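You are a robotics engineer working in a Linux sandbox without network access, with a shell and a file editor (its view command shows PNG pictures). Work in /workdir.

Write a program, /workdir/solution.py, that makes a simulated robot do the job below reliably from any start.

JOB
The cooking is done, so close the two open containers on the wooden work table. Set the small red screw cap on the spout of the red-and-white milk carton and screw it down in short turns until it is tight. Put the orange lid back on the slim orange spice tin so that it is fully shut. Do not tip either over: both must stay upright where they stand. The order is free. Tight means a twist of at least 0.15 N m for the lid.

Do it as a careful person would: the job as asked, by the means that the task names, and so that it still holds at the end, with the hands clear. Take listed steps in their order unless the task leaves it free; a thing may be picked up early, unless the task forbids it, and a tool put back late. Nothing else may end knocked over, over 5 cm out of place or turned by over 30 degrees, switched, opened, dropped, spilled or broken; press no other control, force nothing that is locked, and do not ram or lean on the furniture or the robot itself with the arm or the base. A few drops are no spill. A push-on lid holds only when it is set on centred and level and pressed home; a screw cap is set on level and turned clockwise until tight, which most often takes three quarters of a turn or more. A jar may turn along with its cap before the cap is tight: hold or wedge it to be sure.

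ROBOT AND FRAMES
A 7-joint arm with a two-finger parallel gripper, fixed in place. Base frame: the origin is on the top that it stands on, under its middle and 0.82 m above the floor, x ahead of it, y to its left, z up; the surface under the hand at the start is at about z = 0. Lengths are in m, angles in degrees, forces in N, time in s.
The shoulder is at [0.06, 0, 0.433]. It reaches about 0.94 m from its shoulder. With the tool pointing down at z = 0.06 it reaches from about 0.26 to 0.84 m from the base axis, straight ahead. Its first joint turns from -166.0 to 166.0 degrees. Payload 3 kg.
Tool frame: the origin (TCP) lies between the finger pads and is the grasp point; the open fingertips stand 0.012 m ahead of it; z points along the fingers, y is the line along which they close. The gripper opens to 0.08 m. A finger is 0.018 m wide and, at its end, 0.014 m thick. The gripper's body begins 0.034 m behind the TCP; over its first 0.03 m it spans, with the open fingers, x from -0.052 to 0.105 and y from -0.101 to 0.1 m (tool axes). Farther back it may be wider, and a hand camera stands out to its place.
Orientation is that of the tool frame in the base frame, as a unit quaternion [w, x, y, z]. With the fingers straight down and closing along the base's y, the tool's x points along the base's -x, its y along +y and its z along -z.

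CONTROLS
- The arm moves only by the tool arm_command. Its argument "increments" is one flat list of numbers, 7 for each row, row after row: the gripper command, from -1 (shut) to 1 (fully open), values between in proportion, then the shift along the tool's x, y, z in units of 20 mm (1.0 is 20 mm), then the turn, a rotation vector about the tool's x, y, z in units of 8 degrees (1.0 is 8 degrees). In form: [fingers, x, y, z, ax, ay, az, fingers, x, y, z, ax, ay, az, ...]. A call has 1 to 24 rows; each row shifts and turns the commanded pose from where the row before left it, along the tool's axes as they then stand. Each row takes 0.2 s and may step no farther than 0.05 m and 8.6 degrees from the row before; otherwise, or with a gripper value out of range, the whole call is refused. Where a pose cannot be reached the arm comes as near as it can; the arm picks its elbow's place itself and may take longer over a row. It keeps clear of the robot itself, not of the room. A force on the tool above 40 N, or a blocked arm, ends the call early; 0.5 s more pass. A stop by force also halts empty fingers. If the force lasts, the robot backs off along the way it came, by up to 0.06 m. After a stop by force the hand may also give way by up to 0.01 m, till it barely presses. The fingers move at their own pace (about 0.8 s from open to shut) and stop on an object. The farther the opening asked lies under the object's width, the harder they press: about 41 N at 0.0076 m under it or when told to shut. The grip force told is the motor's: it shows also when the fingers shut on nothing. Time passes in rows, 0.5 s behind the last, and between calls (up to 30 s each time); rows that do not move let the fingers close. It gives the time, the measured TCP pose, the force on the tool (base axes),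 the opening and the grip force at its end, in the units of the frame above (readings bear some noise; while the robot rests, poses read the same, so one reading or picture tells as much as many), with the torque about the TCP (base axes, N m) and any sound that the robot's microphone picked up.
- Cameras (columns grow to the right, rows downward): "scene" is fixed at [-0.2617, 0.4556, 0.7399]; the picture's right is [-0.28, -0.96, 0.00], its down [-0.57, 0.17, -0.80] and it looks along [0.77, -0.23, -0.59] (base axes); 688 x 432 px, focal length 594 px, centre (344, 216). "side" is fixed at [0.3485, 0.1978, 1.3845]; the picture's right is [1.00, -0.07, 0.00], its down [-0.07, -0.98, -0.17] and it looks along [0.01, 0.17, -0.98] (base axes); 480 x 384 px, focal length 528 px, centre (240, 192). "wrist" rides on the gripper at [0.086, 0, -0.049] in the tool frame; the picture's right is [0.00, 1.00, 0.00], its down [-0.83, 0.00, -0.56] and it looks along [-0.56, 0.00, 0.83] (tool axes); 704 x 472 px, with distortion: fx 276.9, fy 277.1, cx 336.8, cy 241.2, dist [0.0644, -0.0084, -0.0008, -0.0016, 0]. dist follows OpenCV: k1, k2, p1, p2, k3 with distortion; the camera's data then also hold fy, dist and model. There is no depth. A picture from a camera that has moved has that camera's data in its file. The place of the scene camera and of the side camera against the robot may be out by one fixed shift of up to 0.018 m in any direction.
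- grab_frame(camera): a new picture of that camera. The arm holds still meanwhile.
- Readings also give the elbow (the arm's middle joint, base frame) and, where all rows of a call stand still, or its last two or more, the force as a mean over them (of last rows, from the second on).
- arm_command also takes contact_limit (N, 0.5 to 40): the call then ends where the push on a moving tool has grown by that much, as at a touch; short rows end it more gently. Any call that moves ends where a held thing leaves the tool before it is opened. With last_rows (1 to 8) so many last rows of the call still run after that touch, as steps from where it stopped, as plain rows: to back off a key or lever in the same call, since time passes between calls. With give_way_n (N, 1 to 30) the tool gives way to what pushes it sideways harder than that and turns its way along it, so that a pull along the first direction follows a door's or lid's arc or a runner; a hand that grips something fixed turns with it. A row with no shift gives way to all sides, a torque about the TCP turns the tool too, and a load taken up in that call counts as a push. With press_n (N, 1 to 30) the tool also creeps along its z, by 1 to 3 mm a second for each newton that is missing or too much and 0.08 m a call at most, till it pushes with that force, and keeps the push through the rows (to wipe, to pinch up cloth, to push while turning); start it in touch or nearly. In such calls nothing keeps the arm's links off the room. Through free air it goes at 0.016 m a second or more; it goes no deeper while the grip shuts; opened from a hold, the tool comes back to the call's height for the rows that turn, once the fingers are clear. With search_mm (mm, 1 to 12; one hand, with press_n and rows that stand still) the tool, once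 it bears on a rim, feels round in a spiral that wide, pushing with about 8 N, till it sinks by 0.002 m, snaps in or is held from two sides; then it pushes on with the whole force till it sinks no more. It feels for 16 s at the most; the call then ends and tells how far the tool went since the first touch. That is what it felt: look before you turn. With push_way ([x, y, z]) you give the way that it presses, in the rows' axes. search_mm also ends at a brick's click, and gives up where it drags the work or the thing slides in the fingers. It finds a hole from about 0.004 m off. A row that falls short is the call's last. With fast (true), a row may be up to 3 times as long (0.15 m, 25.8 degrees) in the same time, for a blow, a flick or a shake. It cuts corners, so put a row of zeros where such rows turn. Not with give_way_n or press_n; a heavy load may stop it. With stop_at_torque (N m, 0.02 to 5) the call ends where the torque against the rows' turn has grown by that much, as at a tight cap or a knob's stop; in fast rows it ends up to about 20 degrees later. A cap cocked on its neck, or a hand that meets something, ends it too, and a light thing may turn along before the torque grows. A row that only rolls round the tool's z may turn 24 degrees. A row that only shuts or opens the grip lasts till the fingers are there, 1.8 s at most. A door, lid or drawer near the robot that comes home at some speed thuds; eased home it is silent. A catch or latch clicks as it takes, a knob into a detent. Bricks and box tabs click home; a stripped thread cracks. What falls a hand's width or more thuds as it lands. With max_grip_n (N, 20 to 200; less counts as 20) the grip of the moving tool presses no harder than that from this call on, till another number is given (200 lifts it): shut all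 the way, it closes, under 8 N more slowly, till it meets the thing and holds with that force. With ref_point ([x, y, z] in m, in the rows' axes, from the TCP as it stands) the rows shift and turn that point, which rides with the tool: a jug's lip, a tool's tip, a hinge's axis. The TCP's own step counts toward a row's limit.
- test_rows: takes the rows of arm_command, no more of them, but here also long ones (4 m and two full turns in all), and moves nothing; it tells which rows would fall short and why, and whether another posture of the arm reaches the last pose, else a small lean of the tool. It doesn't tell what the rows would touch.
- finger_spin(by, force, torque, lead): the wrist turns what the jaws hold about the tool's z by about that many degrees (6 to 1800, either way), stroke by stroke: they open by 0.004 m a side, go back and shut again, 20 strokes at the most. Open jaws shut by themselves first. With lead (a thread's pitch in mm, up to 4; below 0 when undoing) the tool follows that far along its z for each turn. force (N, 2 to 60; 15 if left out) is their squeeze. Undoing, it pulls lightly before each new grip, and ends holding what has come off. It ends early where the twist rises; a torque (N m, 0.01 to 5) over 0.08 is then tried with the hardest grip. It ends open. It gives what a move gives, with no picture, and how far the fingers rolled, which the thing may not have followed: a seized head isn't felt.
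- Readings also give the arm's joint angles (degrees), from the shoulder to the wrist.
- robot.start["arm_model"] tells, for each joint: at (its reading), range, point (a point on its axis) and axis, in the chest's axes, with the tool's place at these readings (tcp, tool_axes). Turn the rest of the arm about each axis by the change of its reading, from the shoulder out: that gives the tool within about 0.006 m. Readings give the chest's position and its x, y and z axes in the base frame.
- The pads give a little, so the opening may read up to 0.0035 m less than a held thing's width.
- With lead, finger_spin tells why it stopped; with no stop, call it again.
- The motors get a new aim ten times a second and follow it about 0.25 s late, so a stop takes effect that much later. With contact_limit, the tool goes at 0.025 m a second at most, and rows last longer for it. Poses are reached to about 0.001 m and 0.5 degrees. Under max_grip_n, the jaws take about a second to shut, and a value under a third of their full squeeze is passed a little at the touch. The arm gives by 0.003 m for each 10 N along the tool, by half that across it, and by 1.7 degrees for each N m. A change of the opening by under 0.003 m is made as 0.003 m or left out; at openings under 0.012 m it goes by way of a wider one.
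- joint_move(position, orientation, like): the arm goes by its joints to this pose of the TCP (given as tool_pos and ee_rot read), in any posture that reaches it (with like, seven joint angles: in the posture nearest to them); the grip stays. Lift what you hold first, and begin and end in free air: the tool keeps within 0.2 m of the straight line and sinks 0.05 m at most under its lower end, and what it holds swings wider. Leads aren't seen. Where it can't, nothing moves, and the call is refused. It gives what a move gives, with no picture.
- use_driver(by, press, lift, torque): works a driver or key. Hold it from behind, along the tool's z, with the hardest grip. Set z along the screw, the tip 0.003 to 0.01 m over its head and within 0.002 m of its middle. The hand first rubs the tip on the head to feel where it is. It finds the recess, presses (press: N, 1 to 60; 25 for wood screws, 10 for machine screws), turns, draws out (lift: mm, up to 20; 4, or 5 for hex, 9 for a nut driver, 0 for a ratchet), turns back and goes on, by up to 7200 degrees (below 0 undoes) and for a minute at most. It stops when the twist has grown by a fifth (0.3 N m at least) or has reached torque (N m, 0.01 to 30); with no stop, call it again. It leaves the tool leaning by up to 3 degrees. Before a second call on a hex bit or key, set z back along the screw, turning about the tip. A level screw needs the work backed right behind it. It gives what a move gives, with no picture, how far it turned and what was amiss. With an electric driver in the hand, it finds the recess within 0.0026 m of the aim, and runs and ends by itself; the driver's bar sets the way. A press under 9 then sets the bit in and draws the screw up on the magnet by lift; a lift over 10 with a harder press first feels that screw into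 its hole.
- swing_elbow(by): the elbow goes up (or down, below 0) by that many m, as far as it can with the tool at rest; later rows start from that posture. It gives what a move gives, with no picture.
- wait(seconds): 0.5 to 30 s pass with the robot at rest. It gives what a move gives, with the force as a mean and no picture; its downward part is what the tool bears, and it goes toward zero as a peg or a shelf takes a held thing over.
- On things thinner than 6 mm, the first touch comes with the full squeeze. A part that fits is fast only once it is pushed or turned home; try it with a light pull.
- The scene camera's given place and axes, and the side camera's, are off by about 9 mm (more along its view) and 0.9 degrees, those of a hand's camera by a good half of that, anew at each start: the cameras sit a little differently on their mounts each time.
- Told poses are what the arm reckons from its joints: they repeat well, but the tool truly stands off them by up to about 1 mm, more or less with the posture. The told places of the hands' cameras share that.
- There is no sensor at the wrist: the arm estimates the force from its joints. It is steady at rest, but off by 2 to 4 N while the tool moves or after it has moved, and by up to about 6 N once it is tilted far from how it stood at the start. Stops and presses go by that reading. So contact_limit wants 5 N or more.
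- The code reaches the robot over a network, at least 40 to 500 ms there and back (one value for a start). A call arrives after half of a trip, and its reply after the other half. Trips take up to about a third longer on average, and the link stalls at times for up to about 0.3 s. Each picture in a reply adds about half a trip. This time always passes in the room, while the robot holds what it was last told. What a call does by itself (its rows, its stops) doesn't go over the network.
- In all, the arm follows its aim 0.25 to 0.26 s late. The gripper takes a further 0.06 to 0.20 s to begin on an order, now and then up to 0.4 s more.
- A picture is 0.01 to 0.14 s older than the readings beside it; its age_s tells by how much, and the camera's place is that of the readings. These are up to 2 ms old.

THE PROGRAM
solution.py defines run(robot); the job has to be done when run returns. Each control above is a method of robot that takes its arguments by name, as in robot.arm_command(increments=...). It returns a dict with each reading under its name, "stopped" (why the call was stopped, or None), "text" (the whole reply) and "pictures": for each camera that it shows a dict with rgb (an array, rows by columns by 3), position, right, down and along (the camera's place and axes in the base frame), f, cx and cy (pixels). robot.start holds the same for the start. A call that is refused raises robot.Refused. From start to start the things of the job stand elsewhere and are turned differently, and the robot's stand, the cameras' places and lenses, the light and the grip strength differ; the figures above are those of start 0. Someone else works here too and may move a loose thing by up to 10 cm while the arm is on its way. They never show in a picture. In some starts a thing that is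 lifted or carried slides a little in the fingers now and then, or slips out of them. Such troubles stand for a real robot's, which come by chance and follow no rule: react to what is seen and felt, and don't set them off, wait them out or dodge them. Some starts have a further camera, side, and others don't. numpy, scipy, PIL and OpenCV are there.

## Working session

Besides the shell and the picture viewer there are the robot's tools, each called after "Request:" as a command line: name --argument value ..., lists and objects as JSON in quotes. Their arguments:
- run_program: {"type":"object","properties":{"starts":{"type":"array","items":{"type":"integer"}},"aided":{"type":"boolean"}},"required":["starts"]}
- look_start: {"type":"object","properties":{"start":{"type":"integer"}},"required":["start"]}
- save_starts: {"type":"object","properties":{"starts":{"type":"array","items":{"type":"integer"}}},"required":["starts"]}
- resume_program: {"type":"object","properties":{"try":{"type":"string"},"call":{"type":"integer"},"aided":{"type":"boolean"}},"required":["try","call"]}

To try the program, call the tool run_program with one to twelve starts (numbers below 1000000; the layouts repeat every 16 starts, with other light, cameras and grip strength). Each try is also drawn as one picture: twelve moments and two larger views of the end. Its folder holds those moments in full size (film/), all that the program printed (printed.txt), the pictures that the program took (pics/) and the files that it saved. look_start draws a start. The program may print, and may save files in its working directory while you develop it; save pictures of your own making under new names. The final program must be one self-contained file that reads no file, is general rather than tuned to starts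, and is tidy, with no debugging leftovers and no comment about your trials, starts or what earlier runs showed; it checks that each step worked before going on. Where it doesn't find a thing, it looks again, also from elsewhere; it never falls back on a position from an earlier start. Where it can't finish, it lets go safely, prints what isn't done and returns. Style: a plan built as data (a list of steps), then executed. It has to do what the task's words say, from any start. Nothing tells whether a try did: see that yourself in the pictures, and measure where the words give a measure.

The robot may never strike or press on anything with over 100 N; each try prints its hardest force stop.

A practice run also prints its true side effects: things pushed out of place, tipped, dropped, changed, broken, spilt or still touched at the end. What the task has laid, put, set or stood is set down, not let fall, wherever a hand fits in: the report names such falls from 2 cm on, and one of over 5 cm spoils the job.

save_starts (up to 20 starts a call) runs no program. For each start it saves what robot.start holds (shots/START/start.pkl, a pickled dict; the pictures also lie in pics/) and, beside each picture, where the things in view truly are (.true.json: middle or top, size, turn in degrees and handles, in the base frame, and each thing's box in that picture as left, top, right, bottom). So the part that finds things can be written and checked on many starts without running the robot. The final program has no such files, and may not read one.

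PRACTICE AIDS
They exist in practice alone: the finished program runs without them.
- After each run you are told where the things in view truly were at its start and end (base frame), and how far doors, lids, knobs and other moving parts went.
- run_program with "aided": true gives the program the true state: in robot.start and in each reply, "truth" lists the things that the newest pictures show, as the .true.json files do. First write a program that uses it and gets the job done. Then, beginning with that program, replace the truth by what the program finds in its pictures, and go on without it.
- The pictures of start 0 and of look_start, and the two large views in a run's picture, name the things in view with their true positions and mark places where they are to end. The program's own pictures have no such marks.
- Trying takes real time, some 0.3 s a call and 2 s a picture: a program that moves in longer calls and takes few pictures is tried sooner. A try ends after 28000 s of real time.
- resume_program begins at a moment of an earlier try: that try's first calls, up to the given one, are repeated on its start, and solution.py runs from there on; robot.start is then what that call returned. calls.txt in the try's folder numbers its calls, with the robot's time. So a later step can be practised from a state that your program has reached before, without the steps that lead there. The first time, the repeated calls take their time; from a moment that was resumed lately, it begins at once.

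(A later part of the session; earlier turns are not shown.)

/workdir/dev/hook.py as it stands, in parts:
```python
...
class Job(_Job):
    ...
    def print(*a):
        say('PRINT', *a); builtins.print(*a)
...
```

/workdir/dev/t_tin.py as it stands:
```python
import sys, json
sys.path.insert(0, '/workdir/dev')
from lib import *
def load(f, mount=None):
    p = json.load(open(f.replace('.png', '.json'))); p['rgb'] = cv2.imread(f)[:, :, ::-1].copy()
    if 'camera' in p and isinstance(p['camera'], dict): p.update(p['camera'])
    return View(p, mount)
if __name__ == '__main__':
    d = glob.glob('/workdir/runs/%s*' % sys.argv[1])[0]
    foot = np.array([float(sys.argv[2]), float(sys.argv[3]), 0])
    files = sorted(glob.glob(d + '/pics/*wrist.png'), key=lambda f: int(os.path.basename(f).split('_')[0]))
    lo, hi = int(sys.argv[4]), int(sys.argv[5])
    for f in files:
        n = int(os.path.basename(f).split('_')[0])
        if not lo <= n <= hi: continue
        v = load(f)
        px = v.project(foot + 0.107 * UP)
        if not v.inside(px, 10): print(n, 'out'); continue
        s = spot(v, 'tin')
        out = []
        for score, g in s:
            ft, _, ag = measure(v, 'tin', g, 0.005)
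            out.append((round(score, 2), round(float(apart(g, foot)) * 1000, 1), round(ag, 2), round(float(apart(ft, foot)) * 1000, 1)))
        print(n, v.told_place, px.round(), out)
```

View /workdir/v/a.png

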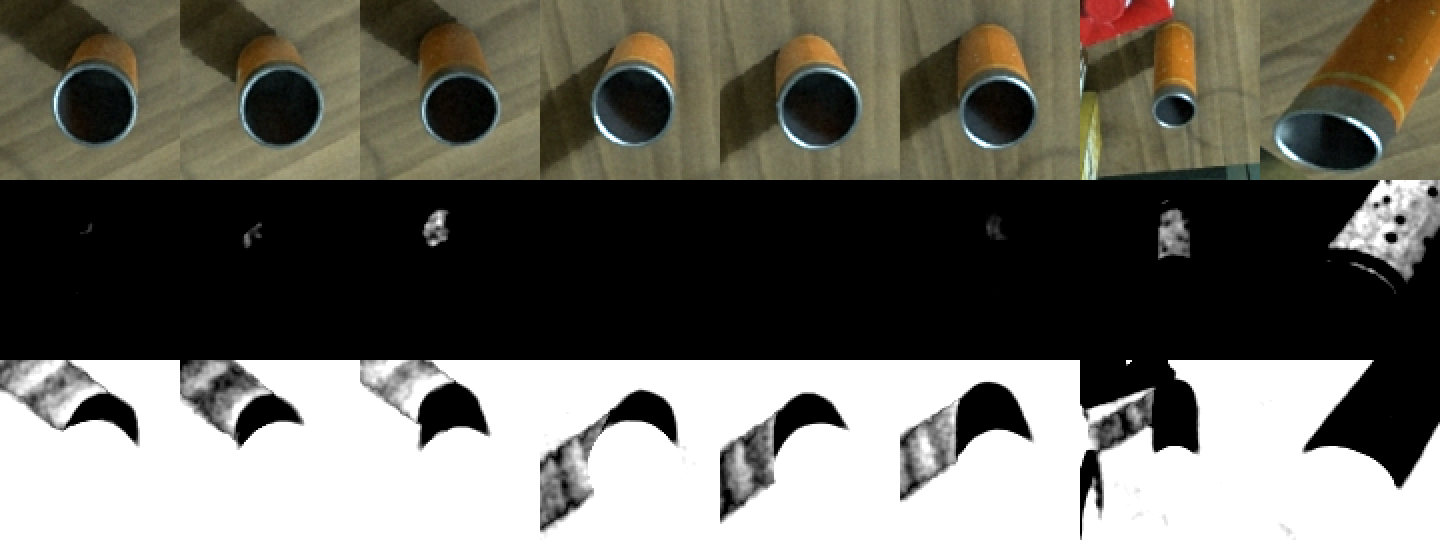

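```bash
cd /workdir && cat > /tmp/b.py <<'EOF'
import sys
sys.path.insert(0, '/workdir/dev')
from t_tin import *
d='/workdir/runs/042_start162/pics/'
ims=[]
for n in (0,4,33,356,401,411,417,424,433):
    fs=sorted(glob.glob(d+'*wrist.png'),key=lambda f:abs(int(os.path.basename(f).split('_')[0])-n))
    im=cv2.imread(fs[0]); print(fs[0], im.reshape(-1,3).mean(0)[::-1])
    ims.append(cv2.resize(im,None,fx=0.65,fy=0.65,interpolation=cv2.INTER_AREA))
cv2.imwrite('/workdir/v/a.png',np.vstack([np.hstack(ims[i:i+3]) for i in (0,3,6)]))
seen={}
for r in sorted(glob.glob('/workdir/runs/*'))+sorted(glob.glob('/workdir/shots/*')):
    s=int(r.split('start')[-1]) if 'runs' in r else int(os.path.basename(r))
    f=glob.glob(r+'/pics/000_wrist.png')
    if f and s not in seen: seen[s]=r
rows=[]
for s,r in sorted(seen.items()):
    out=[]
    for cam in ('wrist','scene'):
        im=cv2.imread(r+'/pics/000_%s.png'%cam)
        if im is None: out.append(None); continue
        m=im.reshape(-1,3).mean(0)[::-1]
        out.append((round(m[0]),round(m[1]/m[0],2),round(m[2]/m[0],2)))
    rows.append((s,out))
for s,o in sorted(rows,key=lambda x:x[1][0][1]): print(s,s%16,[tuple(float(x) for x in t) if t else None for t in o])
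EOF
python /tmp/b.py
```

```text
/workdir/runs/042_start162/pics/000_wrist.png [54.6346 59.6798 53.0333]
/workdir/runs/042_start162/pics/004_wrist.png [56.34   60.8181 54.173 ]
/workdir/runs/042_start162/pics/033_wrist.png [50.1923 52.5408 46.2241]
/workdir/runs/042_start162/pics/356_wrist.png [47.9771 47.8019 39.8707]
/workdir/runs/042_start162/pics/401_wrist.png [48.1781 50.4785 43.1459]
/workdir/runs/042_start162/pics/411_wrist.png [53.0756 58.054  51.1171]
/workdir/runs/042_start162/pics/417_wrist.png [56.6184 61.1687 54.4768]
/workdir/runs/042_start162/pics/424_wrist.png [50.4475 55.8677 51.4638]
/workdir/runs/042_start162/pics/433_wrist.png [58.7617 62.1431 54.2232]
0 0 [(104.0, 0.76, 0.53), (113.0, 0.82, 0.64)]
28 12 [(92.0, 0.77, 0.54), (83.0, 0.84, 0.64)]
24 8 [(74.0, 0.78, 0.55), (86.0, 0.8, 0.62)]
42 10 [(74.0, 0.78, 0.58), (78.0, 0.83, 0.63)]
102 6 [(77.0, 0.78, 0.55), (82.0, 0.82, 0.63)]
555555 3 [(93.0, 0.78, 0.54), (106.0, 0.82, 0.62)]
16 0 [(83.0, 0.79, 0.54), (99.0, 0.85, 0.66)]
23 7 [(98.0, 0.79, 0.56), (121.0, 0.89, 0.72)]
27 11 [(104.0, 0.79, 0.6), (104.0, 0.82, 0.63)]
35 3 [(92.0, 0.79, 0.58), (115.0, 0.87, 0.72)]
300002 2 [(102.0, 0.79, 0.58), (98.0, 0.81, 0.59)]
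777777 1 [(81.0, 0.79, 0.56), (79.0, 0.87, 0.69)]
888888 8 [(75.0, 0.79, 0.59), (84.0, 0.89, 0.75)]
5 5 [(70.0, 0.8, 0.58), (100.0, 0.85, 0.69)]
10 10 [(92.0, 0.8, 0.58), (86.0, 0.89, 0.72)]
31 15 [(86.0, 0.8, 0.59), (80.0, 0.9, 0.7)]
39 7 [(100.0, 0.8, 0.57), (95.0, 0.9, 0.76)]
81 1 [(87.0, 0.8, 0.56), (95.0, 0.8, 0.57)]
86 6 [(68.0, 0.8, 0.57), (91.0, 0.87, 0.7)]
109 13 [(96.0, 0.8, 0.6), (114.0, 0.82, 0.63)]
8 8 [(86.0, 0.81, 0.62), (72.0, 0.82, 0.63)]
19 3 [(76.0, 0.81, 0.57), (81.0, 0.89, 0.75)]
46 14 [(88.0, 0.81, 0.56), (89.0, 0.86, 0.64)]
52 4 [(79.0, 0.81, 0.58), (82.0, 0.93, 0.81)]
94 14 [(82.0, 0.81, 0.61), (98.0, 0.85, 0.67)]
101 5 [(98.0, 0.81, 0.59), (103.0, 0.91, 0.74)]
107 11 [(89.0, 0.81, 0.59), (90.0, 0.87, 0.69)]
118 6 [(85.0, 0.81, 0.58), (78.0, 0.88, 0.7)]
1 1 [(89.0, 0.82, 0.65), (97.0, 0.88, 0.72)]
2 2 [(87.0, 0.82, 0.59), (96.0, 0.94, 0.78)]
11 11 [(77.0, 0.82, 0.56), (97.0, 0.92, 0.75)]
12 12 [(85.0, 0.82, 0.59), (87.0, 0.88, 0.67)]
17 1 [(78.0, 0.82, 0.62), (71.0, 0.94, 0.8)]
18 2 [(86.0, 0.82, 0.62), (88.0, 0.85, 0.67)]
22 6 [(96.0, 0.82, 0.6), (114.0, 0.86, 0.7)]
26 10 [(75.0, 0.82, 0.65), (82.0, 0.91, 0.78)]
38 6 [(85.0, 0.82, 0.63), (88.0, 0.86, 0.69)]
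55 7 [(79.0, 0.82, 0.64), (89.0, 0.85, 0.67)]
58 10 [(80.0, 0.82, 0.61), (89.0, 0.86, 0.67)]
79 15 [(77.0, 0.82, 0.62), (107.0, 0.89, 0.76)]
95 15 [(92.0, 0.82, 0.62), (87.0, 0.92, 0.75)]
6 6 [(74.0, 0.83, 0.63), (77.0, 0.89, 0.69)]
13 13 [(89.0, 0.83, 0.61), (79.0, 0.87, 0.69)]
21 5 [(71.0, 0.83, 0.63), (97.0, 0.88, 0.73)]
36 4 [(67.0, 0.83, 0.61), (95.0, 0.9, 0.79)]
44 12 [(88.0, 0.83, 0.66), (78.0, 0.83, 0.66)]
49 1 [(99.0, 0.83, 0.62), (99.0, 0.88, 0.71)]
87 7 [(79.0, 0.83, 0.64), (76.0, 0.89, 0.78)]
98 2 [(80.0, 0.83, 0.59), (85.0, 0.82, 0.58)]
20001 1 [(76.0, 0.83, 0.6), (96.0, 0.87, 0.69)]
999999 15 [(72.0, 0.83, 0.64), (99.0, 0.82, 0.66)]
9 9 [(94.0, 0.84, 0.64), (92.0, 0.85, 0.64)]
20 4 [(71.0, 0.84, 0.62), (74.0, 0.89, 0.74)]
32 0 [(78.0, 0.84, 0.68), (80.0, 0.85, 0.67)]
40 8 [(76.0, 0.84, 0.59), (78.0, 0.94, 0.8)]
51 3 [(95.0, 0.84, 0.64), (102.0, 0.87, 0.69)]
54 6 [(82.0, 0.84, 0.65), (70.0, 0.85, 0.67)]
1000 8 [(86.0, 0.84, 0.66), (86.0, 0.86, 0.69)]
400003 3 [(101.0, 0.84, 0.68), (72.0, 0.82, 0.61)]
7 7 [(69.0, 0.85, 0.65), (73.0, 0.84, 0.63)]
25 9 [(87.0, 0.85, 0.65), (82.0, 0.86, 0.68)]
43 11 [(82.0, 0.85, 0.67), (92.0, 0.93, 0.8)]
45 13 [(78.0, 0.85, 0.67), (80.0, 0.86, 0.69)]
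56 8 [(72.0, 0.85, 0.65), (78.0, 0.94, 0.88)]
57 9 [(80.0, 0.85, 0.67), (81.0, 0.81, 0.62)]
65 1 [(97.0, 0.85, 0.66), (97.0, 0.85, 0.65)]
66 2 [(91.0, 0.85, 0.63), (89.0, 0.88, 0.68)]
80 0 [(87.0, 0.85, 0.69), (84.0, 0.92, 0.82)]
106 10 [(79.0, 0.85, 0.6), (95.0, 0.82, 0.57)]
247 7 [(81.0, 0.85, 0.65), (78.0, 0.83, 0.63)]
14 14 [(73.0, 0.86, 0.68), (96.0, 0.88, 0.73)]
30 14 [(72.0, 0.86, 0.66), (73.0, 0.88, 0.68)]
37 5 [(76.0, 0.86, 0.66), (71.0, 0.92, 0.76)]
41 9 [(73.0, 0.86, 0.65), (90.0, 0.83, 0.62)]
50 2 [(84.0, 0.86, 0.67), (89.0, 0.88, 0.71)]
83 3 [(74.0, 0.86, 0.67), (76.0, 0.83, 0.63)]
100 4 [(81.0, 0.86, 0.63), (99.0, 0.89, 0.75)]
145 1 [(84.0, 0.86, 0.64), (101.0, 0.89, 0.75)]
196 4 [(84.0, 0.86, 0.63), (75.0, 0.86, 0.66)]
213 5 [(88.0, 0.86, 0.66), (83.0, 0.86, 0.68)]
3 3 [(36.0, 0.87, 0.68), (76.0, 0.84, 0.67)]
29 13 [(95.0, 0.87, 0.66), (86.0, 0.8, 0.55)]
34 2 [(67.0, 0.87, 0.67), (89.0, 0.93, 0.81)]
59 11 [(79.0, 0.87, 0.69), (85.0, 0.85, 0.67)]
108 12 [(104.0, 0.87, 0.68), (98.0, 0.83, 0.66)]
128 0 [(92.0, 0.87, 0.67), (99.0, 0.86, 0.7)]
230 6 [(69.0, 0.87, 0.66), (84.0, 0.84, 0.64)]
33 1 [(79.0, 0.88, 0.72), (69.0, 0.85, 0.68)]
47 15 [(83.0, 0.88, 0.7), (79.0, 0.84, 0.64)]
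61 13 [(86.0, 0.88, 0.66), (95.0, 0.86, 0.67)]
179 3 [(72.0, 0.88, 0.73), (97.0, 0.89, 0.75)]
104 8 [(87.0, 0.89, 0.74), (80.0, 0.84, 0.64)]
48 0 [(72.0, 0.91, 0.75), (78.0, 0.89, 0.74)]
63 15 [(87.0, 0.91, 0.74), (79.0, 0.84, 0.62)]
89 9 [(82.0, 0.91, 0.74), (73.0, 0.88, 0.67)]
4 4 [(77.0, 0.92, 0.79), (85.0, 0.96, 0.86)]
15 15 [(69.0, 0.92, 0.78), (71.0, 0.92, 0.79)]
62 14 [(73.0, 0.92, 0.8), (103.0, 0.91, 0.81)]
162 2 [(55.0, 1.09, 0.97), (85.0, 0.85, 0.68)]
```

View /workdir/v/a.png

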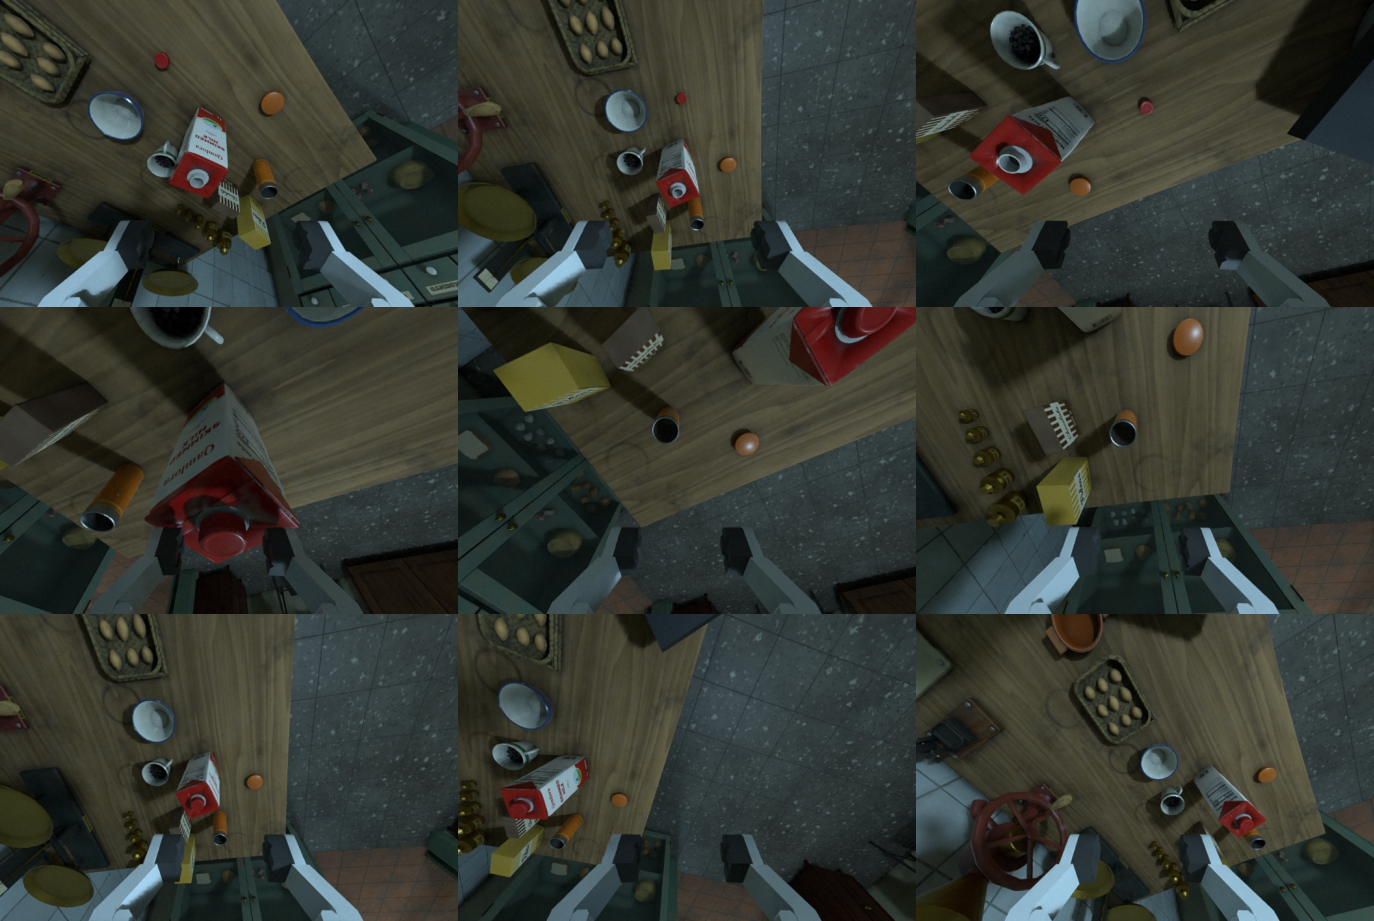

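Request:
save_starts --starts '[2000,2001,2002,2003,2004,2005,2006,2007,2008,2009,2010,2011,2012,2013,2014,2015,2016,2017,2018,2019]'

```text
shots/2000: start.pkl, pics/000_scene.true.json, pics/000_wrist.true.json, pics/000_side.true.json
shots/2001: start.pkl, pics/000_scene.true.json, pics/000_wrist.true.json, pics/000_side.true.json
shots/2002: start.pkl, pics/000_scene.true.json, pics/000_wrist.true.json, pics/000_side.true.json
shots/2003: start.pkl, pics/000_scene.true.json, pics/000_wrist.true.json, pics/000_side.true.json
shots/2004: start.pkl, pics/000_scene.true.json, pics/000_wrist.true.json, pics/000_side.true.json
shots/2005: start.pkl, pics/000_scene.true.json, pics/000_wrist.true.json, pics/000_side.true.json
shots/2006: start.pkl, pics/000_scene.true.json, pics/000_wrist.true.json, pics/000_side.true.json
shots/2007: start.pkl, pics/000_scene.true.json, pics/000_wrist.true.json, pics/000_side.true.json
shots/2008: start.pkl, pics/000_scene.true.json, pics/000_wrist.true.json, pics/000_side.true.json
shots/2009: start.pkl, pics/000_scene.true.json, pics/000_wrist.true.json, pics/000_side.true.json
shots/2010: start.pkl, pics/000_scene.true.json, pics/000_wrist.true.json, pics/000_side.true.json
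shots/2011: start.pkl, pics/000_scene.true.json, pics/000_wrist.true.json, pics/000_side.true.json
shots/2012: start.pkl, pics/000_scene.true.json, pics/000_wrist.true.json, pics/000_side.true.json
shots/2013: start.pkl, pics/000_scene.true.json, pics/000_wrist.true.json, pics/000_side.true.json
shots/2014: start.pkl, pics/000_scene.true.json, pics/000_wrist.true.json, pics/000_side.true.json
shots/2015: start.pkl, pics/000_scene.true.json, pics/000_wrist.true.json, pics/000_side.true.json
shots/2016: start.pkl, pics/000_scene.true.json, pics/000_wrist.true.json, pics/000_side.true.json
shots/2017: start.pkl, pics/000_scene.true.json, pics/000_wrist.true.json, pics/000_side.true.json
shots/2018: start.pkl, pics/000_scene.true.json, pics/000_wrist.true.json, pics/000_side.true.json
shots/2019: start.pkl, pics/000_scene.true.json, pics/000_wrist.true.json, pics/000_side.true.json
```

Request:
save_starts --starts '[2020,2021,2022,2023,2024,2025,2026,2027,2028,2029,2030,2031,2032,2033,2034,2035,2036,2037,2038,2039]'

```text
shots/2020: start.pkl, pics/000_scene.true.json, pics/000_wrist.true.json, pics/000_side.true.json
shots/2021: start.pkl, pics/000_scene.true.json, pics/000_wrist.true.json, pics/000_side.true.json
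shots/2022: start.pkl, pics/000_scene.true.json, pics/000_wrist.true.json, pics/000_side.true.json
shots/2023: start.pkl, pics/000_scene.true.json, pics/000_wrist.true.json, pics/000_side.true.json
shots/2024: start.pkl, pics/000_scene.true.json, pics/000_wrist.true.json, pics/000_side.true.json
shots/2025: start.pkl, pics/000_scene.true.json, pics/000_wrist.true.json, pics/000_side.true.json
shots/2026: start.pkl, pics/000_scene.true.json, pics/000_wrist.true.json, pics/000_side.true.json
shots/2027: start.pkl, pics/000_scene.true.json, pics/000_wrist.true.json, pics/000_side.true.json
shots/2028: start.pkl, pics/000_scene.true.json, pics/000_wrist.true.json, pics/000_side.true.json
shots/2029: start.pkl, pics/000_scene.true.json, pics/000_wrist.true.json, pics/000_side.true.json
shots/2030: start.pkl, pics/000_scene.true.json, pics/000_wrist.true.json, pics/000_side.true.json
shots/2031: start.pkl, pics/000_scene.true.json, pics/000_wrist.true.json, pics/000_side.true.json
shots/2032: start.pkl, pics/000_scene.true.json, pics/000_wrist.true.json, pics/000_side.true.json
shots/2033: start.pkl, pics/000_scene.true.json, pics/000_wrist.true.json, pics/000_side.true.json
shots/2034: start.pkl, pics/000_scene.true.json, pics/000_wrist.true.json, pics/000_side.true.json
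shots/2035: start.pkl, pics/000_scene.true.json, pics/000_wrist.true.json, pics/000_side.true.json
shots/2036: start.pkl, pics/000_scene.true.json, pics/000_wrist.true.json, pics/000_side.true.json
shots/2037: start.pkl, pics/000_scene.true.json, pics/000_wrist.true.json, pics/000_side.true.json
shots/2038: start.pkl, pics/000_scene.true.json, pics/000_wrist.true.json, pics/000_side.true.json
shots/2039: start.pkl, pics/000_scene.true.json, pics/000_wrist.true.json, pics/000_side.true.json
```

Request:
save_starts --starts '[2040,2041,2042,2043,2044,2045,2046,2047,2048,2049,2050,2051,2052,2053,2054,2055,2056,2057,2058,2059]'

```text
shots/2040: start.pkl, pics/000_scene.true.json, pics/000_wrist.true.json, pics/000_side.true.json
shots/2041: start.pkl, pics/000_scene.true.json, pics/000_wrist.true.json, pics/000_side.true.json
shots/2042: start.pkl, pics/000_scene.true.json, pics/000_wrist.true.json, pics/000_side.true.json
shots/2043: start.pkl, pics/000_scene.true.json, pics/000_wrist.true.json, pics/000_side.true.json
shots/2044: start.pkl, pics/000_scene.true.json, pics/000_wrist.true.json, pics/000_side.true.json
shots/2045: start.pkl, pics/000_scene.true.json, pics/000_wrist.true.json, pics/000_side.true.json
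shots/2046: start.pkl, pics/000_scene.true.json, pics/000_wrist.true.json, pics/000_side.true.json
shots/2047: start.pkl, pics/000_scene.true.json, pics/000_wrist.true.json, pics/000_side.true.json
shots/2048: start.pkl, pics/000_scene.true.json, pics/000_wrist.true.json, pics/000_side.true.json
shots/2049: start.pkl, pics/000_scene.true.json, pics/000_wrist.true.json, pics/000_side.true.json
shots/2050: start.pkl, pics/000_scene.true.json, pics/000_wrist.true.json, pics/000_side.true.json
shots/2051: start.pkl, pics/000_scene.true.json, pics/000_wrist.true.json, pics/000_side.true.json
shots/2052: start.pkl, pics/000_scene.true.json, pics/000_wrist.true.json, pics/000_side.true.json
shots/2053: start.pkl, pics/000_scene.true.json, pics/000_wrist.true.json, pics/000_side.true.json
shots/2054: start.pkl, pics/000_scene.true.json, pics/000_wrist.true.json, pics/000_side.true.json
shots/2055: start.pkl, pics/000_scene.true.json, pics/000_wrist.true.json, pics/000_side.true.json
shots/2056: start.pkl, pics/000_scene.true.json, pics/000_wrist.true.json, pics/000_side.true.json
shots/2057: start.pkl, pics/000_scene.true.json, pics/000_wrist.true.json, pics/000_side.true.json
shots/2058: start.pkl, pics/000_scene.true.json, pics/000_wrist.true.json, pics/000_side.true.json
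shots/2059: start.pkl, pics/000_scene.true.json, pics/000_wrist.true.json, pics/000_side.true.json
```

Request:
save_starts --starts '[2060,2061,2062,2063,2064,2065,2066,2067,2068,2069,2070,2071,2072,2073,2074,2075,2076,2077,2078,2079]'

```text
shots/2060: start.pkl, pics/000_scene.true.json, pics/000_wrist.true.json, pics/000_side.true.json
shots/2061: start.pkl, pics/000_scene.true.json, pics/000_wrist.true.json, pics/000_side.true.json
shots/2062: start.pkl, pics/000_scene.true.json, pics/000_wrist.true.json, pics/000_side.true.json
shots/2063: start.pkl, pics/000_scene.true.json, pics/000_wrist.true.json, pics/000_side.true.json
shots/2064: start.pkl, pics/000_scene.true.json, pics/000_wrist.true.json, pics/000_side.true.json
shots/2065: start.pkl, pics/000_scene.true.json, pics/000_wrist.true.json, pics/000_side.true.json
shots/2066: start.pkl, pics/000_scene.true.json, pics/000_wrist.true.json, pics/000_side.true.json
shots/2067: start.pkl, pics/000_scene.true.json, pics/000_wrist.true.json, pics/000_side.true.json
shots/2068: start.pkl, pics/000_scene.true.json, pics/000_wrist.true.json, pics/000_side.true.json
shots/2069: start.pkl, pics/000_scene.true.json, pics/000_wrist.true.json, pics/000_side.true.json
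shots/2070: start.pkl, pics/000_scene.true.json, pics/000_wrist.true.json, pics/000_side.true.json
shots/2071: start.pkl, pics/000_scene.true.json, pics/000_wrist.true.json, pics/000_side.true.json
shots/2072: start.pkl, pics/000_scene.true.json, pics/000_wrist.true.json, pics/000_side.true.json
shots/2073: start.pkl, pics/000_scene.true.json, pics/000_wrist.true.json, pics/000_side.true.json
shots/2074: start.pkl, pics/000_scene.true.json, pics/000_wrist.true.json, pics/000_side.true.json
shots/2075: start.pkl, pics/000_scene.true.json, pics/000_wrist.true.json, pics/000_side.true.json
shots/2076: start.pkl, pics/000_scene.true.json, pics/000_wrist.true.json, pics/000_side.true.json
shots/2077: start.pkl, pics/000_scene.true.json, pics/000_wrist.true.json, pics/000_side.true.json
shots/2078: start.pkl, pics/000_scene.true.json, pics/000_wrist.true.json, pics/000_side.true.json
shots/2079: start.pkl, pics/000_scene.true.json, pics/000_wrist.true.json, pics/000_side.true.json
```

Request:
save_starts --starts '[2080,2081,2082,2083,2084,2085,2086,2087,2088,2089,2090,2091,2092,2093,2094,2095,2096,2097,2098,2099]'

```text
shots/2080: start.pkl, pics/000_scene.true.json, pics/000_wrist.true.json, pics/000_side.true.json
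shots/2081: start.pkl, pics/000_scene.true.json, pics/000_wrist.true.json, pics/000_side.true.json
shots/2082: start.pkl, pics/000_scene.true.json, pics/000_wrist.true.json, pics/000_side.true.json
shots/2083: start.pkl, pics/000_scene.true.json, pics/000_wrist.true.json, pics/000_side.true.json
shots/2084: start.pkl, pics/000_scene.true.json, pics/000_wrist.true.json, pics/000_side.true.json
shots/2085: start.pkl, pics/000_scene.true.json, pics/000_wrist.true.json, pics/000_side.true.json
shots/2086: start.pkl, pics/000_scene.true.json, pics/000_wrist.true.json, pics/000_side.true.json
shots/2087: start.pkl, pics/000_scene.true.json, pics/000_wrist.true.json, pics/000_side.true.json
shots/2088: start.pkl, pics/000_scene.true.json, pics/000_wrist.true.json, pics/000_side.true.json
shots/2089: start.pkl, pics/000_scene.true.json, pics/000_wrist.true.json, pics/000_side.true.json
shots/2090: start.pkl, pics/000_scene.true.json, pics/000_wrist.true.json, pics/000_side.true.json
shots/2091: start.pkl, pics/000_scene.true.json, pics/000_wrist.true.json, pics/000_side.true.json
shots/2092: start.pkl, pics/000_scene.true.json, pics/000_wrist.true.json, pics/000_side.true.json
shots/2093: start.pkl, pics/000_scene.true.json, pics/000_wrist.true.json, pics/000_side.true.json
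shots/2094: start.pkl, pics/000_scene.true.json, pics/000_wrist.true.json, pics/000_side.true.json
shots/2095: start.pkl, pics/000_scene.true.json, pics/000_wrist.true.json, pics/000_side.true.json
shots/2096: start.pkl, pics/000_scene.true.json, pics/000_wrist.true.json, pics/000_side.true.json
shots/2097: start.pkl, pics/000_scene.true.json, pics/000_wrist.true.json, pics/000_side.true.json
shots/2098: start.pkl, pics/000_scene.true.json, pics/000_wrist.true.json, pics/000_side.true.json
shots/2099: start.pkl, pics/000_scene.true.json, pics/000_wrist.true.json, pics/000_side.true.json
```

Request:
save_starts --starts '[2100,2101,2102,2103,2104,2105,2106,2107,2108,2109,2110,2111,2112,2113,2114,2115,2116,2117,2118,2119]'

```text
shots/2100: start.pkl, pics/000_scene.true.json, pics/000_wrist.true.json, pics/000_side.true.json
shots/2101: start.pkl, pics/000_scene.true.json, pics/000_wrist.true.json, pics/000_side.true.json
shots/2102: start.pkl, pics/000_scene.true.json, pics/000_wrist.true.json, pics/000_side.true.json
shots/2103: start.pkl, pics/000_scene.true.json, pics/000_wrist.true.json, pics/000_side.true.json
shots/2104: start.pkl, pics/000_scene.true.json, pics/000_wrist.true.json, pics/000_side.true.json
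shots/2105: start.pkl, pics/000_scene.true.json, pics/000_wrist.true.json, pics/000_side.true.json
shots/2106: start.pkl, pics/000_scene.true.json, pics/000_wrist.true.json, pics/000_side.true.json
shots/2107: start.pkl, pics/000_scene.true.json, pics/000_wrist.true.json, pics/000_side.true.json
shots/2108: start.pkl, pics/000_scene.true.json, pics/000_wrist.true.json, pics/000_side.true.json
shots/2109: start.pkl, pics/000_scene.true.json, pics/000_wrist.true.json, pics/000_side.true.json
shots/2110: start.pkl, pics/000_scene.true.json, pics/000_wrist.true.json, pics/000_side.true.json
shots/2111: start.pkl, pics/000_scene.true.json, pics/000_wrist.true.json, pics/000_side.true.json
shots/2112: start.pkl, pics/000_scene.true.json, pics/000_wrist.true.json, pics/000_side.true.json
shots/2113: start.pkl, pics/000_scene.true.json, pics/000_wrist.true.json, pics/000_side.true.json
shots/2114: start.pkl, pics/000_scene.true.json, pics/000_wrist.true.json, pics/000_side.true.json
shots/2115: start.pkl, pics/000_scene.true.json, pics/000_wrist.true.json, pics/000_side.true.json
shots/2116: start.pkl, pics/000_scene.true.json, pics/000_wrist.true.json, pics/000_side.true.json
shots/2117: start.pkl, pics/000_scene.true.json, pics/000_wrist.true.json, pics/000_side.true.json
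shots/2118: start.pkl, pics/000_scene.true.json, pics/000_wrist.true.json, pics/000_side.true.json
shots/2119: start.pkl, pics/000_scene.true.json, pics/000_wrist.true.json, pics/000_side.true.json
```

Request:
save_starts --starts '[2120,2121,2122,2123,2124,2125,2126,2127,2128,2129,2130,2131,2132,2133,2134,2135,2136,2137,2138,2139]'

```text
shots/2120: start.pkl, pics/000_scene.true.json, pics/000_wrist.true.json, pics/000_side.true.json
shots/2121: start.pkl, pics/000_scene.true.json, pics/000_wrist.true.json, pics/000_side.true.json
shots/2122: start.pkl, pics/000_scene.true.json, pics/000_wrist.true.json, pics/000_side.true.json
shots/2123: start.pkl, pics/000_scene.true.json, pics/000_wrist.true.json, pics/000_side.true.json
shots/2124: start.pkl, pics/000_scene.true.json, pics/000_wrist.true.json, pics/000_side.true.json
shots/2125: start.pkl, pics/000_scene.true.json, pics/000_wrist.true.json, pics/000_side.true.json
shots/2126: start.pkl, pics/000_scene.true.json, pics/000_wrist.true.json, pics/000_side.true.json
shots/2127: start.pkl, pics/000_scene.true.json, pics/000_wrist.true.json, pics/000_side.true.json
shots/2128: start.pkl, pics/000_scene.true.json, pics/000_wrist.true.json, pics/000_side.true.json
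shots/2129: start.pkl, pics/000_scene.true.json, pics/000_wrist.true.json, pics/000_side.true.json
shots/2130: start.pkl, pics/000_scene.true.json, pics/000_wrist.true.json, pics/000_side.true.json
shots/2131: start.pkl, pics/000_scene.true.json, pics/000_wrist.true.json, pics/000_side.true.json
shots/2132: start.pkl, pics/000_scene.true.json, pics/000_wrist.true.json, pics/000_side.true.json
shots/2133: start.pkl, pics/000_scene.true.json, pics/000_wrist.true.json, pics/000_side.true.json
shots/2134: start.pkl, pics/000_scene.true.json, pics/000_wrist.true.json, pics/000_side.true.json
shots/2135: start.pkl, pics/000_scene.true.json, pics/000_wrist.true.json, pics/000_side.true.json
shots/2136: start.pkl, pics/000_scene.true.json, pics/000_wrist.true.json, pics/000_side.true.json
shots/2137: start.pkl, pics/000_scene.true.json, pics/000_wrist.true.json, pics/000_side.true.json
shots/2138: start.pkl, pics/000_scene.true.json, pics/000_wrist.true.json, pics/000_side.true.json
shots/2139: start.pkl, pics/000_scene.true.json, pics/000_wrist.true.json, pics/000_side.true.json
```

Request:
save_starts --starts '[2140,2141,2142,2143,2144,2145,2146,2147,2148,2149,2150,2151,2152,2153,2154,2155,2156,2157,2158,2159]'

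```text
shots/2140: start.pkl, pics/000_scene.true.json, pics/000_wrist.true.json, pics/000_side.true.json
shots/2141: start.pkl, pics/000_scene.true.json, pics/000_wrist.true.json, pics/000_side.true.json
shots/2142: start.pkl, pics/000_scene.true.json, pics/000_wrist.true.json, pics/000_side.true.json
shots/2143: start.pkl, pics/000_scene.true.json, pics/000_wrist.true.json, pics/000_side.true.json
shots/2144: start.pkl, pics/000_scene.true.json, pics/000_wrist.true.json, pics/000_side.true.json
shots/2145: start.pkl, pics/000_scene.true.json, pics/000_wrist.true.json, pics/000_side.true.json
shots/2146: start.pkl, pics/000_scene.true.json, pics/000_wrist.true.json, pics/000_side.true.json
shots/2147: start.pkl, pics/000_scene.true.json, pics/000_wrist.true.json, pics/000_side.true.json
shots/2148: start.pkl, pics/000_scene.true.json, pics/000_wrist.true.json, pics/000_side.true.json
shots/2149: start.pkl, pics/000_scene.true.json, pics/000_wrist.true.json, pics/000_side.true.json
shots/2150: start.pkl, pics/000_scene.true.json, pics/000_wrist.true.json, pics/000_side.true.json
shots/2151: start.pkl, pics/000_scene.true.json, pics/000_wrist.true.json, pics/000_side.true.json
shots/2152: start.pkl, pics/000_scene.true.json, pics/000_wrist.true.json, pics/000_side.true.json
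shots/2153: start.pkl, pics/000_scene.true.json, pics/000_wrist.true.json, pics/000_side.true.json
shots/2154: start.pkl, pics/000_scene.true.json, pics/000_wrist.true.json, pics/000_side.true.json
shots/2155: start.pkl, pics/000_scene.true.json, pics/000_wrist.true.json, pics/000_side.true.json
shots/2156: start.pkl, pics/000_scene.true.json, pics/000_wrist.true.json, pics/000_side.true.json
shots/2157: start.pkl, pics/000_scene.true.json, pics/000_wrist.true.json, pics/000_side.true.json
shots/2158: start.pkl, pics/000_scene.true.json, pics/000_wrist.true.json, pics/000_side.true.json
shots/2159: start.pkl, pics/000_scene.true.json, pics/000_wrist.true.json, pics/000_side.true.json
```

Request:
save_starts --starts '[2160,2161,2162,2163,2164,2165,2166,2167,2168,2169,2170,2171,2172,2173,2174,2175,2176,2177,2178,2179]'

```text
shots/2160: start.pkl, pics/000_scene.true.json, pics/000_wrist.true.json, pics/000_side.true.json
shots/2161: start.pkl, pics/000_scene.true.json, pics/000_wrist.true.json, pics/000_side.true.json
shots/2162: start.pkl, pics/000_scene.true.json, pics/000_wrist.true.json, pics/000_side.true.json
shots/2163: start.pkl, pics/000_scene.true.json, pics/000_wrist.true.json, pics/000_side.true.json
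shots/2164: start.pkl, pics/000_scene.true.json, pics/000_wrist.true.json, pics/000_side.true.json
shots/2165: start.pkl, pics/000_scene.true.json, pics/000_wrist.true.json, pics/000_side.true.json
shots/2166: start.pkl, pics/000_scene.true.json, pics/000_wrist.true.json, pics/000_side.true.json
shots/2167: start.pkl, pics/000_scene.true.json, pics/000_wrist.true.json, pics/000_side.true.json
shots/2168: start.pkl, pics/000_scene.true.json, pics/000_wrist.true.json, pics/000_side.true.json
shots/2169: start.pkl, pics/000_scene.true.json, pics/000_wrist.true.json, pics/000_side.true.json
shots/2170: start.pkl, pics/000_scene.true.json, pics/000_wrist.true.json, pics/000_side.true.json
shots/2171: start.pkl, pics/000_scene.true.json, pics/000_wrist.true.json, pics/000_side.true.json
shots/2172: start.pkl, pics/000_scene.true.json, pics/000_wrist.true.json, pics/000_side.true.json
shots/2173: start.pkl, pics/000_scene.true.json, pics/000_wrist.true.json, pics/000_side.true.json
shots/2174: start.pkl, pics/000_scene.true.json, pics/000_wrist.true.json, pics/000_side.true.json
shots/2175: start.pkl, pics/000_scene.true.json, pics/000_wrist.true.json, pics/000_side.true.json
shots/2176: start.pkl, pics/000_scene.true.json, pics/000_wrist.true.json, pics/000_side.true.json
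shots/2177: start.pkl, pics/000_scene.true.json, pics/000_wrist.true.json, pics/000_side.true.json
shots/2178: start.pkl, pics/000_scene.true.json, pics/000_wrist.true.json, pics/000_side.true.json
shots/2179: start.pkl, pics/000_scene.true.json, pics/000_wrist.true.json, pics/000_side.true.json
```

Request:
save_starts --starts '[2180,2181,2182,2183,2184,2185,2186,2187,2188,2189,2190,2191,2192,2193,2194,2195,2196,2197,2198,2199]'

```text
shots/2180: start.pkl, pics/000_scene.true.json, pics/000_wrist.true.json, pics/000_side.true.json
shots/2181: start.pkl, pics/000_scene.true.json, pics/000_wrist.true.json, pics/000_side.true.json
shots/2182: start.pkl, pics/000_scene.true.json, pics/000_wrist.true.json, pics/000_side.true.json
shots/2183: start.pkl, pics/000_scene.true.json, pics/000_wrist.true.json, pics/000_side.true.json
shots/2184: start.pkl, pics/000_scene.true.json, pics/000_wrist.true.json, pics/000_side.true.json
shots/2185: start.pkl, pics/000_scene.true.json, pics/000_wrist.true.json, pics/000_side.true.json
shots/2186: start.pkl, pics/000_scene.true.json, pics/000_wrist.true.json, pics/000_side.true.json
shots/2187: start.pkl, pics/000_scene.true.json, pics/000_wrist.true.json, pics/000_side.true.json
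shots/2188: start.pkl, pics/000_scene.true.json, pics/000_wrist.true.json, pics/000_side.true.json
shots/2189: start.pkl, pics/000_scene.true.json, pics/000_wrist.true.json, pics/000_side.true.json
shots/2190: start.pkl, pics/000_scene.true.json, pics/000_wrist.true.json, pics/000_side.true.json
shots/2191: start.pkl, pics/000_scene.true.json, pics/000_wrist.true.json, pics/000_side.true.json
shots/2192: start.pkl, pics/000_scene.true.json, pics/000_wrist.true.json, pics/000_side.true.json
shots/2193: start.pkl, pics/000_scene.true.json, pics/000_wrist.true.json, pics/000_side.true.json
shots/2194: start.pkl, pics/000_scene.true.json, pics/000_wrist.true.json, pics/000_side.true.json
shots/2195: start.pkl, pics/000_scene.true.json, pics/000_wrist.true.json, pics/000_side.true.json
shots/2196: start.pkl, pics/000_scene.true.json, pics/000_wrist.true.json, pics/000_side.true.json
shots/2197: start.pkl, pics/000_scene.true.json, pics/000_wrist.true.json, pics/000_side.true.json
shots/2198: start.pkl, pics/000_scene.true.json, pics/000_wrist.true.json, pics/000_side.true.json
shots/2199: start.pkl, pics/000_scene.true.json, pics/000_wrist.true.json, pics/000_side.true.json
```

```bash
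cd /workdir && cat > dev/t_cast.py <<'EOF'
import sys
sys.path.insert(0, '/workdir/dev')
from t_tin import *
def all_starts():
    seen={}
    for r in sorted(glob.glob('/workdir/shots/*'))+sorted(glob.glob('/workdir/runs/*')):
        s=int(r.split('start')[-1]) if 'runs' in r else int(os.path.basename(r))
        if glob.glob(r+'/pics/000_wrist.png') and s not in seen: seen[s]=r
    return seen
if __name__=='__main__':
    rows=[]
    for s,r in sorted(all_starts().items()):
        for cam in ('wrist','scene','side'):
            im=cv2.imread(r+'/pics/000_%s.png'%cam)
            if im is None: continue
            f=im.astype(np.float32); m=f.reshape(-1,3).mean(0)[::-1]
            g=f.mean(2)
            hp=np.abs(g-cv2.GaussianBlur(g,(0,0),1.0))
            rows.append((cam,s,g.mean(),m[1]/m[0],m[2]/m[0],np.median(hp)/g.mean()*100,np.quantile(hp,0.99)/g.mean()*100,(im.max(2)>250).mean(),np.quantile(g,0.01)))
    for cam in ('wrist','scene','side'):
        a=np.array([r[1:] for r in rows if r[0]==cam]); print(cam,len(a))
        for k,name in enumerate(('bright','g/r','b/r','grain','sharp','clip','black'),1):
            o=np.argsort(a[:,k])
            print('  ',name,'med %.2f'%np.median(a[:,k]),'low',[(int(a[i,0]),round(float(a[i,k]),2)) for i in o[:5]],'high',[(int(a[i,0]),round(float(a[i,k]),2)) for i in o[-5:]])
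EOF
python dev/t_cast.py
```

```text
wrist 299
   bright med 67.78 low [(3, 30.32), (2096, 34.05), (2017, 51.6), (2045, 52.93), (2129, 53.28)] high [(2052, 85.81), (108, 88.45), (2197, 89.79), (2008, 93.51), (2126, 100.81)]
   g/r med 0.84 low [(2073, 0.72), (0, 0.76), (2066, 0.76), (2135, 0.77), (2098, 0.77)] high [(2116, 0.93), (2041, 0.95), (2061, 0.98), (2000, 0.99), (162, 1.09)]
   b/r med 0.64 low [(2073, 0.52), (0, 0.53), (28, 0.54), (2038, 0.54), (2015, 0.54)] high [(2116, 0.81), (2041, 0.84), (2000, 0.87), (2061, 0.89), (162, 0.97)]
   grain med 1.35 low [(101, 0.74), (2103, 0.77), (19, 0.77), (2179, 0.79), (18, 0.8)] high [(2143, 2.3), (5, 2.34), (2032, 2.4), (2092, 2.6), (7, 2.62)]
   sharp med 20.22 low [(102, 10.03), (19, 11.08), (555555, 11.19), (2062, 11.29), (2087, 11.64)] high [(7, 33.65), (2128, 34.24), (80, 34.34), (2123, 35.28), (2162, 37.34)]
   clip med 0.00 low [(999999, 0.0), (1, 0.0), (3, 0.0), (5, 0.0), (6, 0.0)] high [(2169, 0.03), (2052, 0.03), (2126, 0.03), (2016, 0.03), (2197, 0.04)]
   black med 13.67 low [(2096, 3.0), (3, 3.33), (2038, 7.0), (2154, 7.67), (2051, 8.0)] high [(2197, 23.33), (2089, 23.67), (2108, 24.0), (2052, 25.0), (2126, 25.67)]
scene 299
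   bright med 74.71 low [(2079, 42.21), (2007, 54.73), (2112, 54.76), (2064, 54.92), (2104, 55.01)] high [(2073, 103.1), (2100, 103.64), (2074, 103.76), (2167, 104.28), (23, 105.05)]
   g/r med 0.87 low [(2170, 0.78), (2152, 0.78), (2140, 0.78), (2077, 0.78), (2092, 0.78)] high [(2065, 0.95), (4, 0.96), (2085, 0.96), (2021, 0.96), (2154, 0.98)]
   b/r med 0.69 low [(29, 0.55), (2140, 0.56), (2102, 0.56), (2018, 0.56), (2092, 0.57)] high [(2021, 0.85), (4, 0.86), (2196, 0.86), (2013, 0.86), (56, 0.88)]
   grain med 1.56 low [(2116, 0.79), (2029, 0.81), (2181, 0.86), (2000, 0.86), (21, 0.89)] high [(2007, 2.61), (102, 2.63), (2189, 2.68), (8, 2.89), (2106, 3.21)]
   sharp med 37.79 low [(2026, 20.83), (62, 21.32), (2183, 21.81), (2003, 22.05), (2194, 22.15)] high [(2187, 60.56), (83, 60.87), (51, 63.5), (2147, 63.69), (2075, 67.14)]
   clip med 0.00 low [(2143, 0.0), (2164, 0.0), (87, 0.0), (118, 0.0), (2003, 0.0)] high [(35, 0.07), (2097, 0.07), (2179, 0.08), (2130, 0.09), (2172, 0.09)]
   black med 12.00 low [(2166, 1.33), (2191, 2.33), (106, 3.0), (89, 3.33), (2186, 3.67)] high [(2167, 22.67), (2037, 23.0), (23, 24.33), (2172, 25.0), (2100, 26.67)]
side 299
   bright med 72.11 low [(2125, 53.39), (2171, 53.86), (34, 56.74), (2159, 57.33), (162, 57.78)] high [(2100, 95.93), (2052, 97.57), (2103, 97.94), (2036, 111.01), (2180, 111.37)]
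   g/r med 0.86 low [(2051, 0.75), (2050, 0.77), (94, 0.77), (2146, 0.78), (43, 0.78)] high [(48, 0.97), (2180, 0.98), (2061, 0.98), (2027, 0.98), (40, 1.41)]
   b/r med 0.68 low [(2051, 0.52), (66, 0.55), (2050, 0.55), (94, 0.56), (98, 0.57)] high [(2027, 0.84), (20, 0.85), (2061, 0.88), (2180, 0.92), (40, 1.51)]
   grain med 1.66 low [(2052, 0.84), (2060, 0.92), (2025, 0.94), (196, 0.95), (2081, 0.97)] high [(2024, 2.71), (79, 2.77), (15, 2.78), (2071, 2.81), (2171, 2.83)]
   sharp med 35.73 low [(2041, 18.0), (11, 19.01), (2148, 19.67), (2146, 20.3), (2018, 20.62)] high [(2068, 65.15), (2111, 65.4), (79, 65.71), (2079, 65.92), (2084, 68.14)]
   clip med 0.00 low [(999999, 0.0), (37, 0.0), (50, 0.0), (80, 0.0), (2114, 0.0)] high [(2006, 0.07), (2001, 0.07), (2180, 0.07), (2036, 0.08), (128, 0.08)]
   black med 12.67 low [(79, 2.67), (2079, 2.67), (2068, 4.33), (2084, 4.67), (59, 5.33)] high [(2100, 21.33), (16, 21.67), (2124, 24.33), (2060, 24.33), (22, 24.67)]
```

```bash
cd /workdir && cat > /tmp/c.py <<'EOF'
import sys
sys.path.insert(0, '/workdir/dev')
from t_cast import *
S=all_starts()
ims=[]
for s,cam in ((162,'wrist'),(2000,'wrist'),(2061,'wrist'),(2073,'wrist'),(2096,'wrist'),(2126,'wrist'),(40,'side'),(2079,'scene'),(2050,'wrist')):
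    im=cv2.resize(cv2.imread(S[s]+'/pics/000_%s.png'%cam),(440,295),interpolation=cv2.INTER_AREA)
    cv2.putText(im,'%d %s'%(s,cam),(3,14),0,0.5,(0,255,0),1); ims.append(im)
cv2.imwrite('/workdir/v/a.png',np.vstack([np.hstack(ims[i:i+3]) for i in (0,3,6)]))
EOF
python /tmp/c.py; cat shots/2000/pics/000_wrist.true.json | head -c 900; grep -n "View(\|\.rgb\|smooth(" src/*.py
```

```text
{"time_s": 0.0, "things": [{"name": "milk carton", "centre": [0.311, 0.219, 0.099], "size": [0.069, 0.069, 0.198], "yaw": -156.0, "tilt": 0, "foot_top_z": [0.0, 0.198], "box": [210, 198, 293, 305]}, {"name": "cinnamon tin", "centre": [0.445, 0.582, 0.054], "size": [0.04, 0.04, 0.107], "yaw": -165.0, "tilt": 0, "foot_top_z": [0.0, 0.107], "box": [431, 262, 469, 312]}]}src/20_view.py:13:        self.rgb = np.asarray(picture["rgb"])
src/20_view.py:55:        limit = np.array(self.rgb.shape[1::-1]) - 1 - margin
src/20_view.py:58:    def smooth(self, sigma):
src/20_view.py:59:        return cv2.GaussianBlur(self.rgb.astype(np.float32), (0, 0), sigma)
src/20_view.py:71:    rgb = view.smooth(0.8)
src/30_fit.py:75:    image, numbers = view.smooth(0.7), np.array(start, float)
src/30_fit.py:114:    shape, red = SHAPES[kind], view.smooth(0.5)[..., 0]
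src/30_fit.py:155:    image, start = view.smooth(0.7), np.r_[foot, near]
src/30_fit.py:170:    first, images = views[0], [view.smooth(0.8) for view in views]
src/30_fit.py:171:    height, width = first.rgb.shape[:2]
src/50_arm.py:42:        view = View(reply["pictures"]["wrist"], self.mount)
src/60_job.py:92:        views = [View(picture) for picture in robot.start["pictures"].values()]
```

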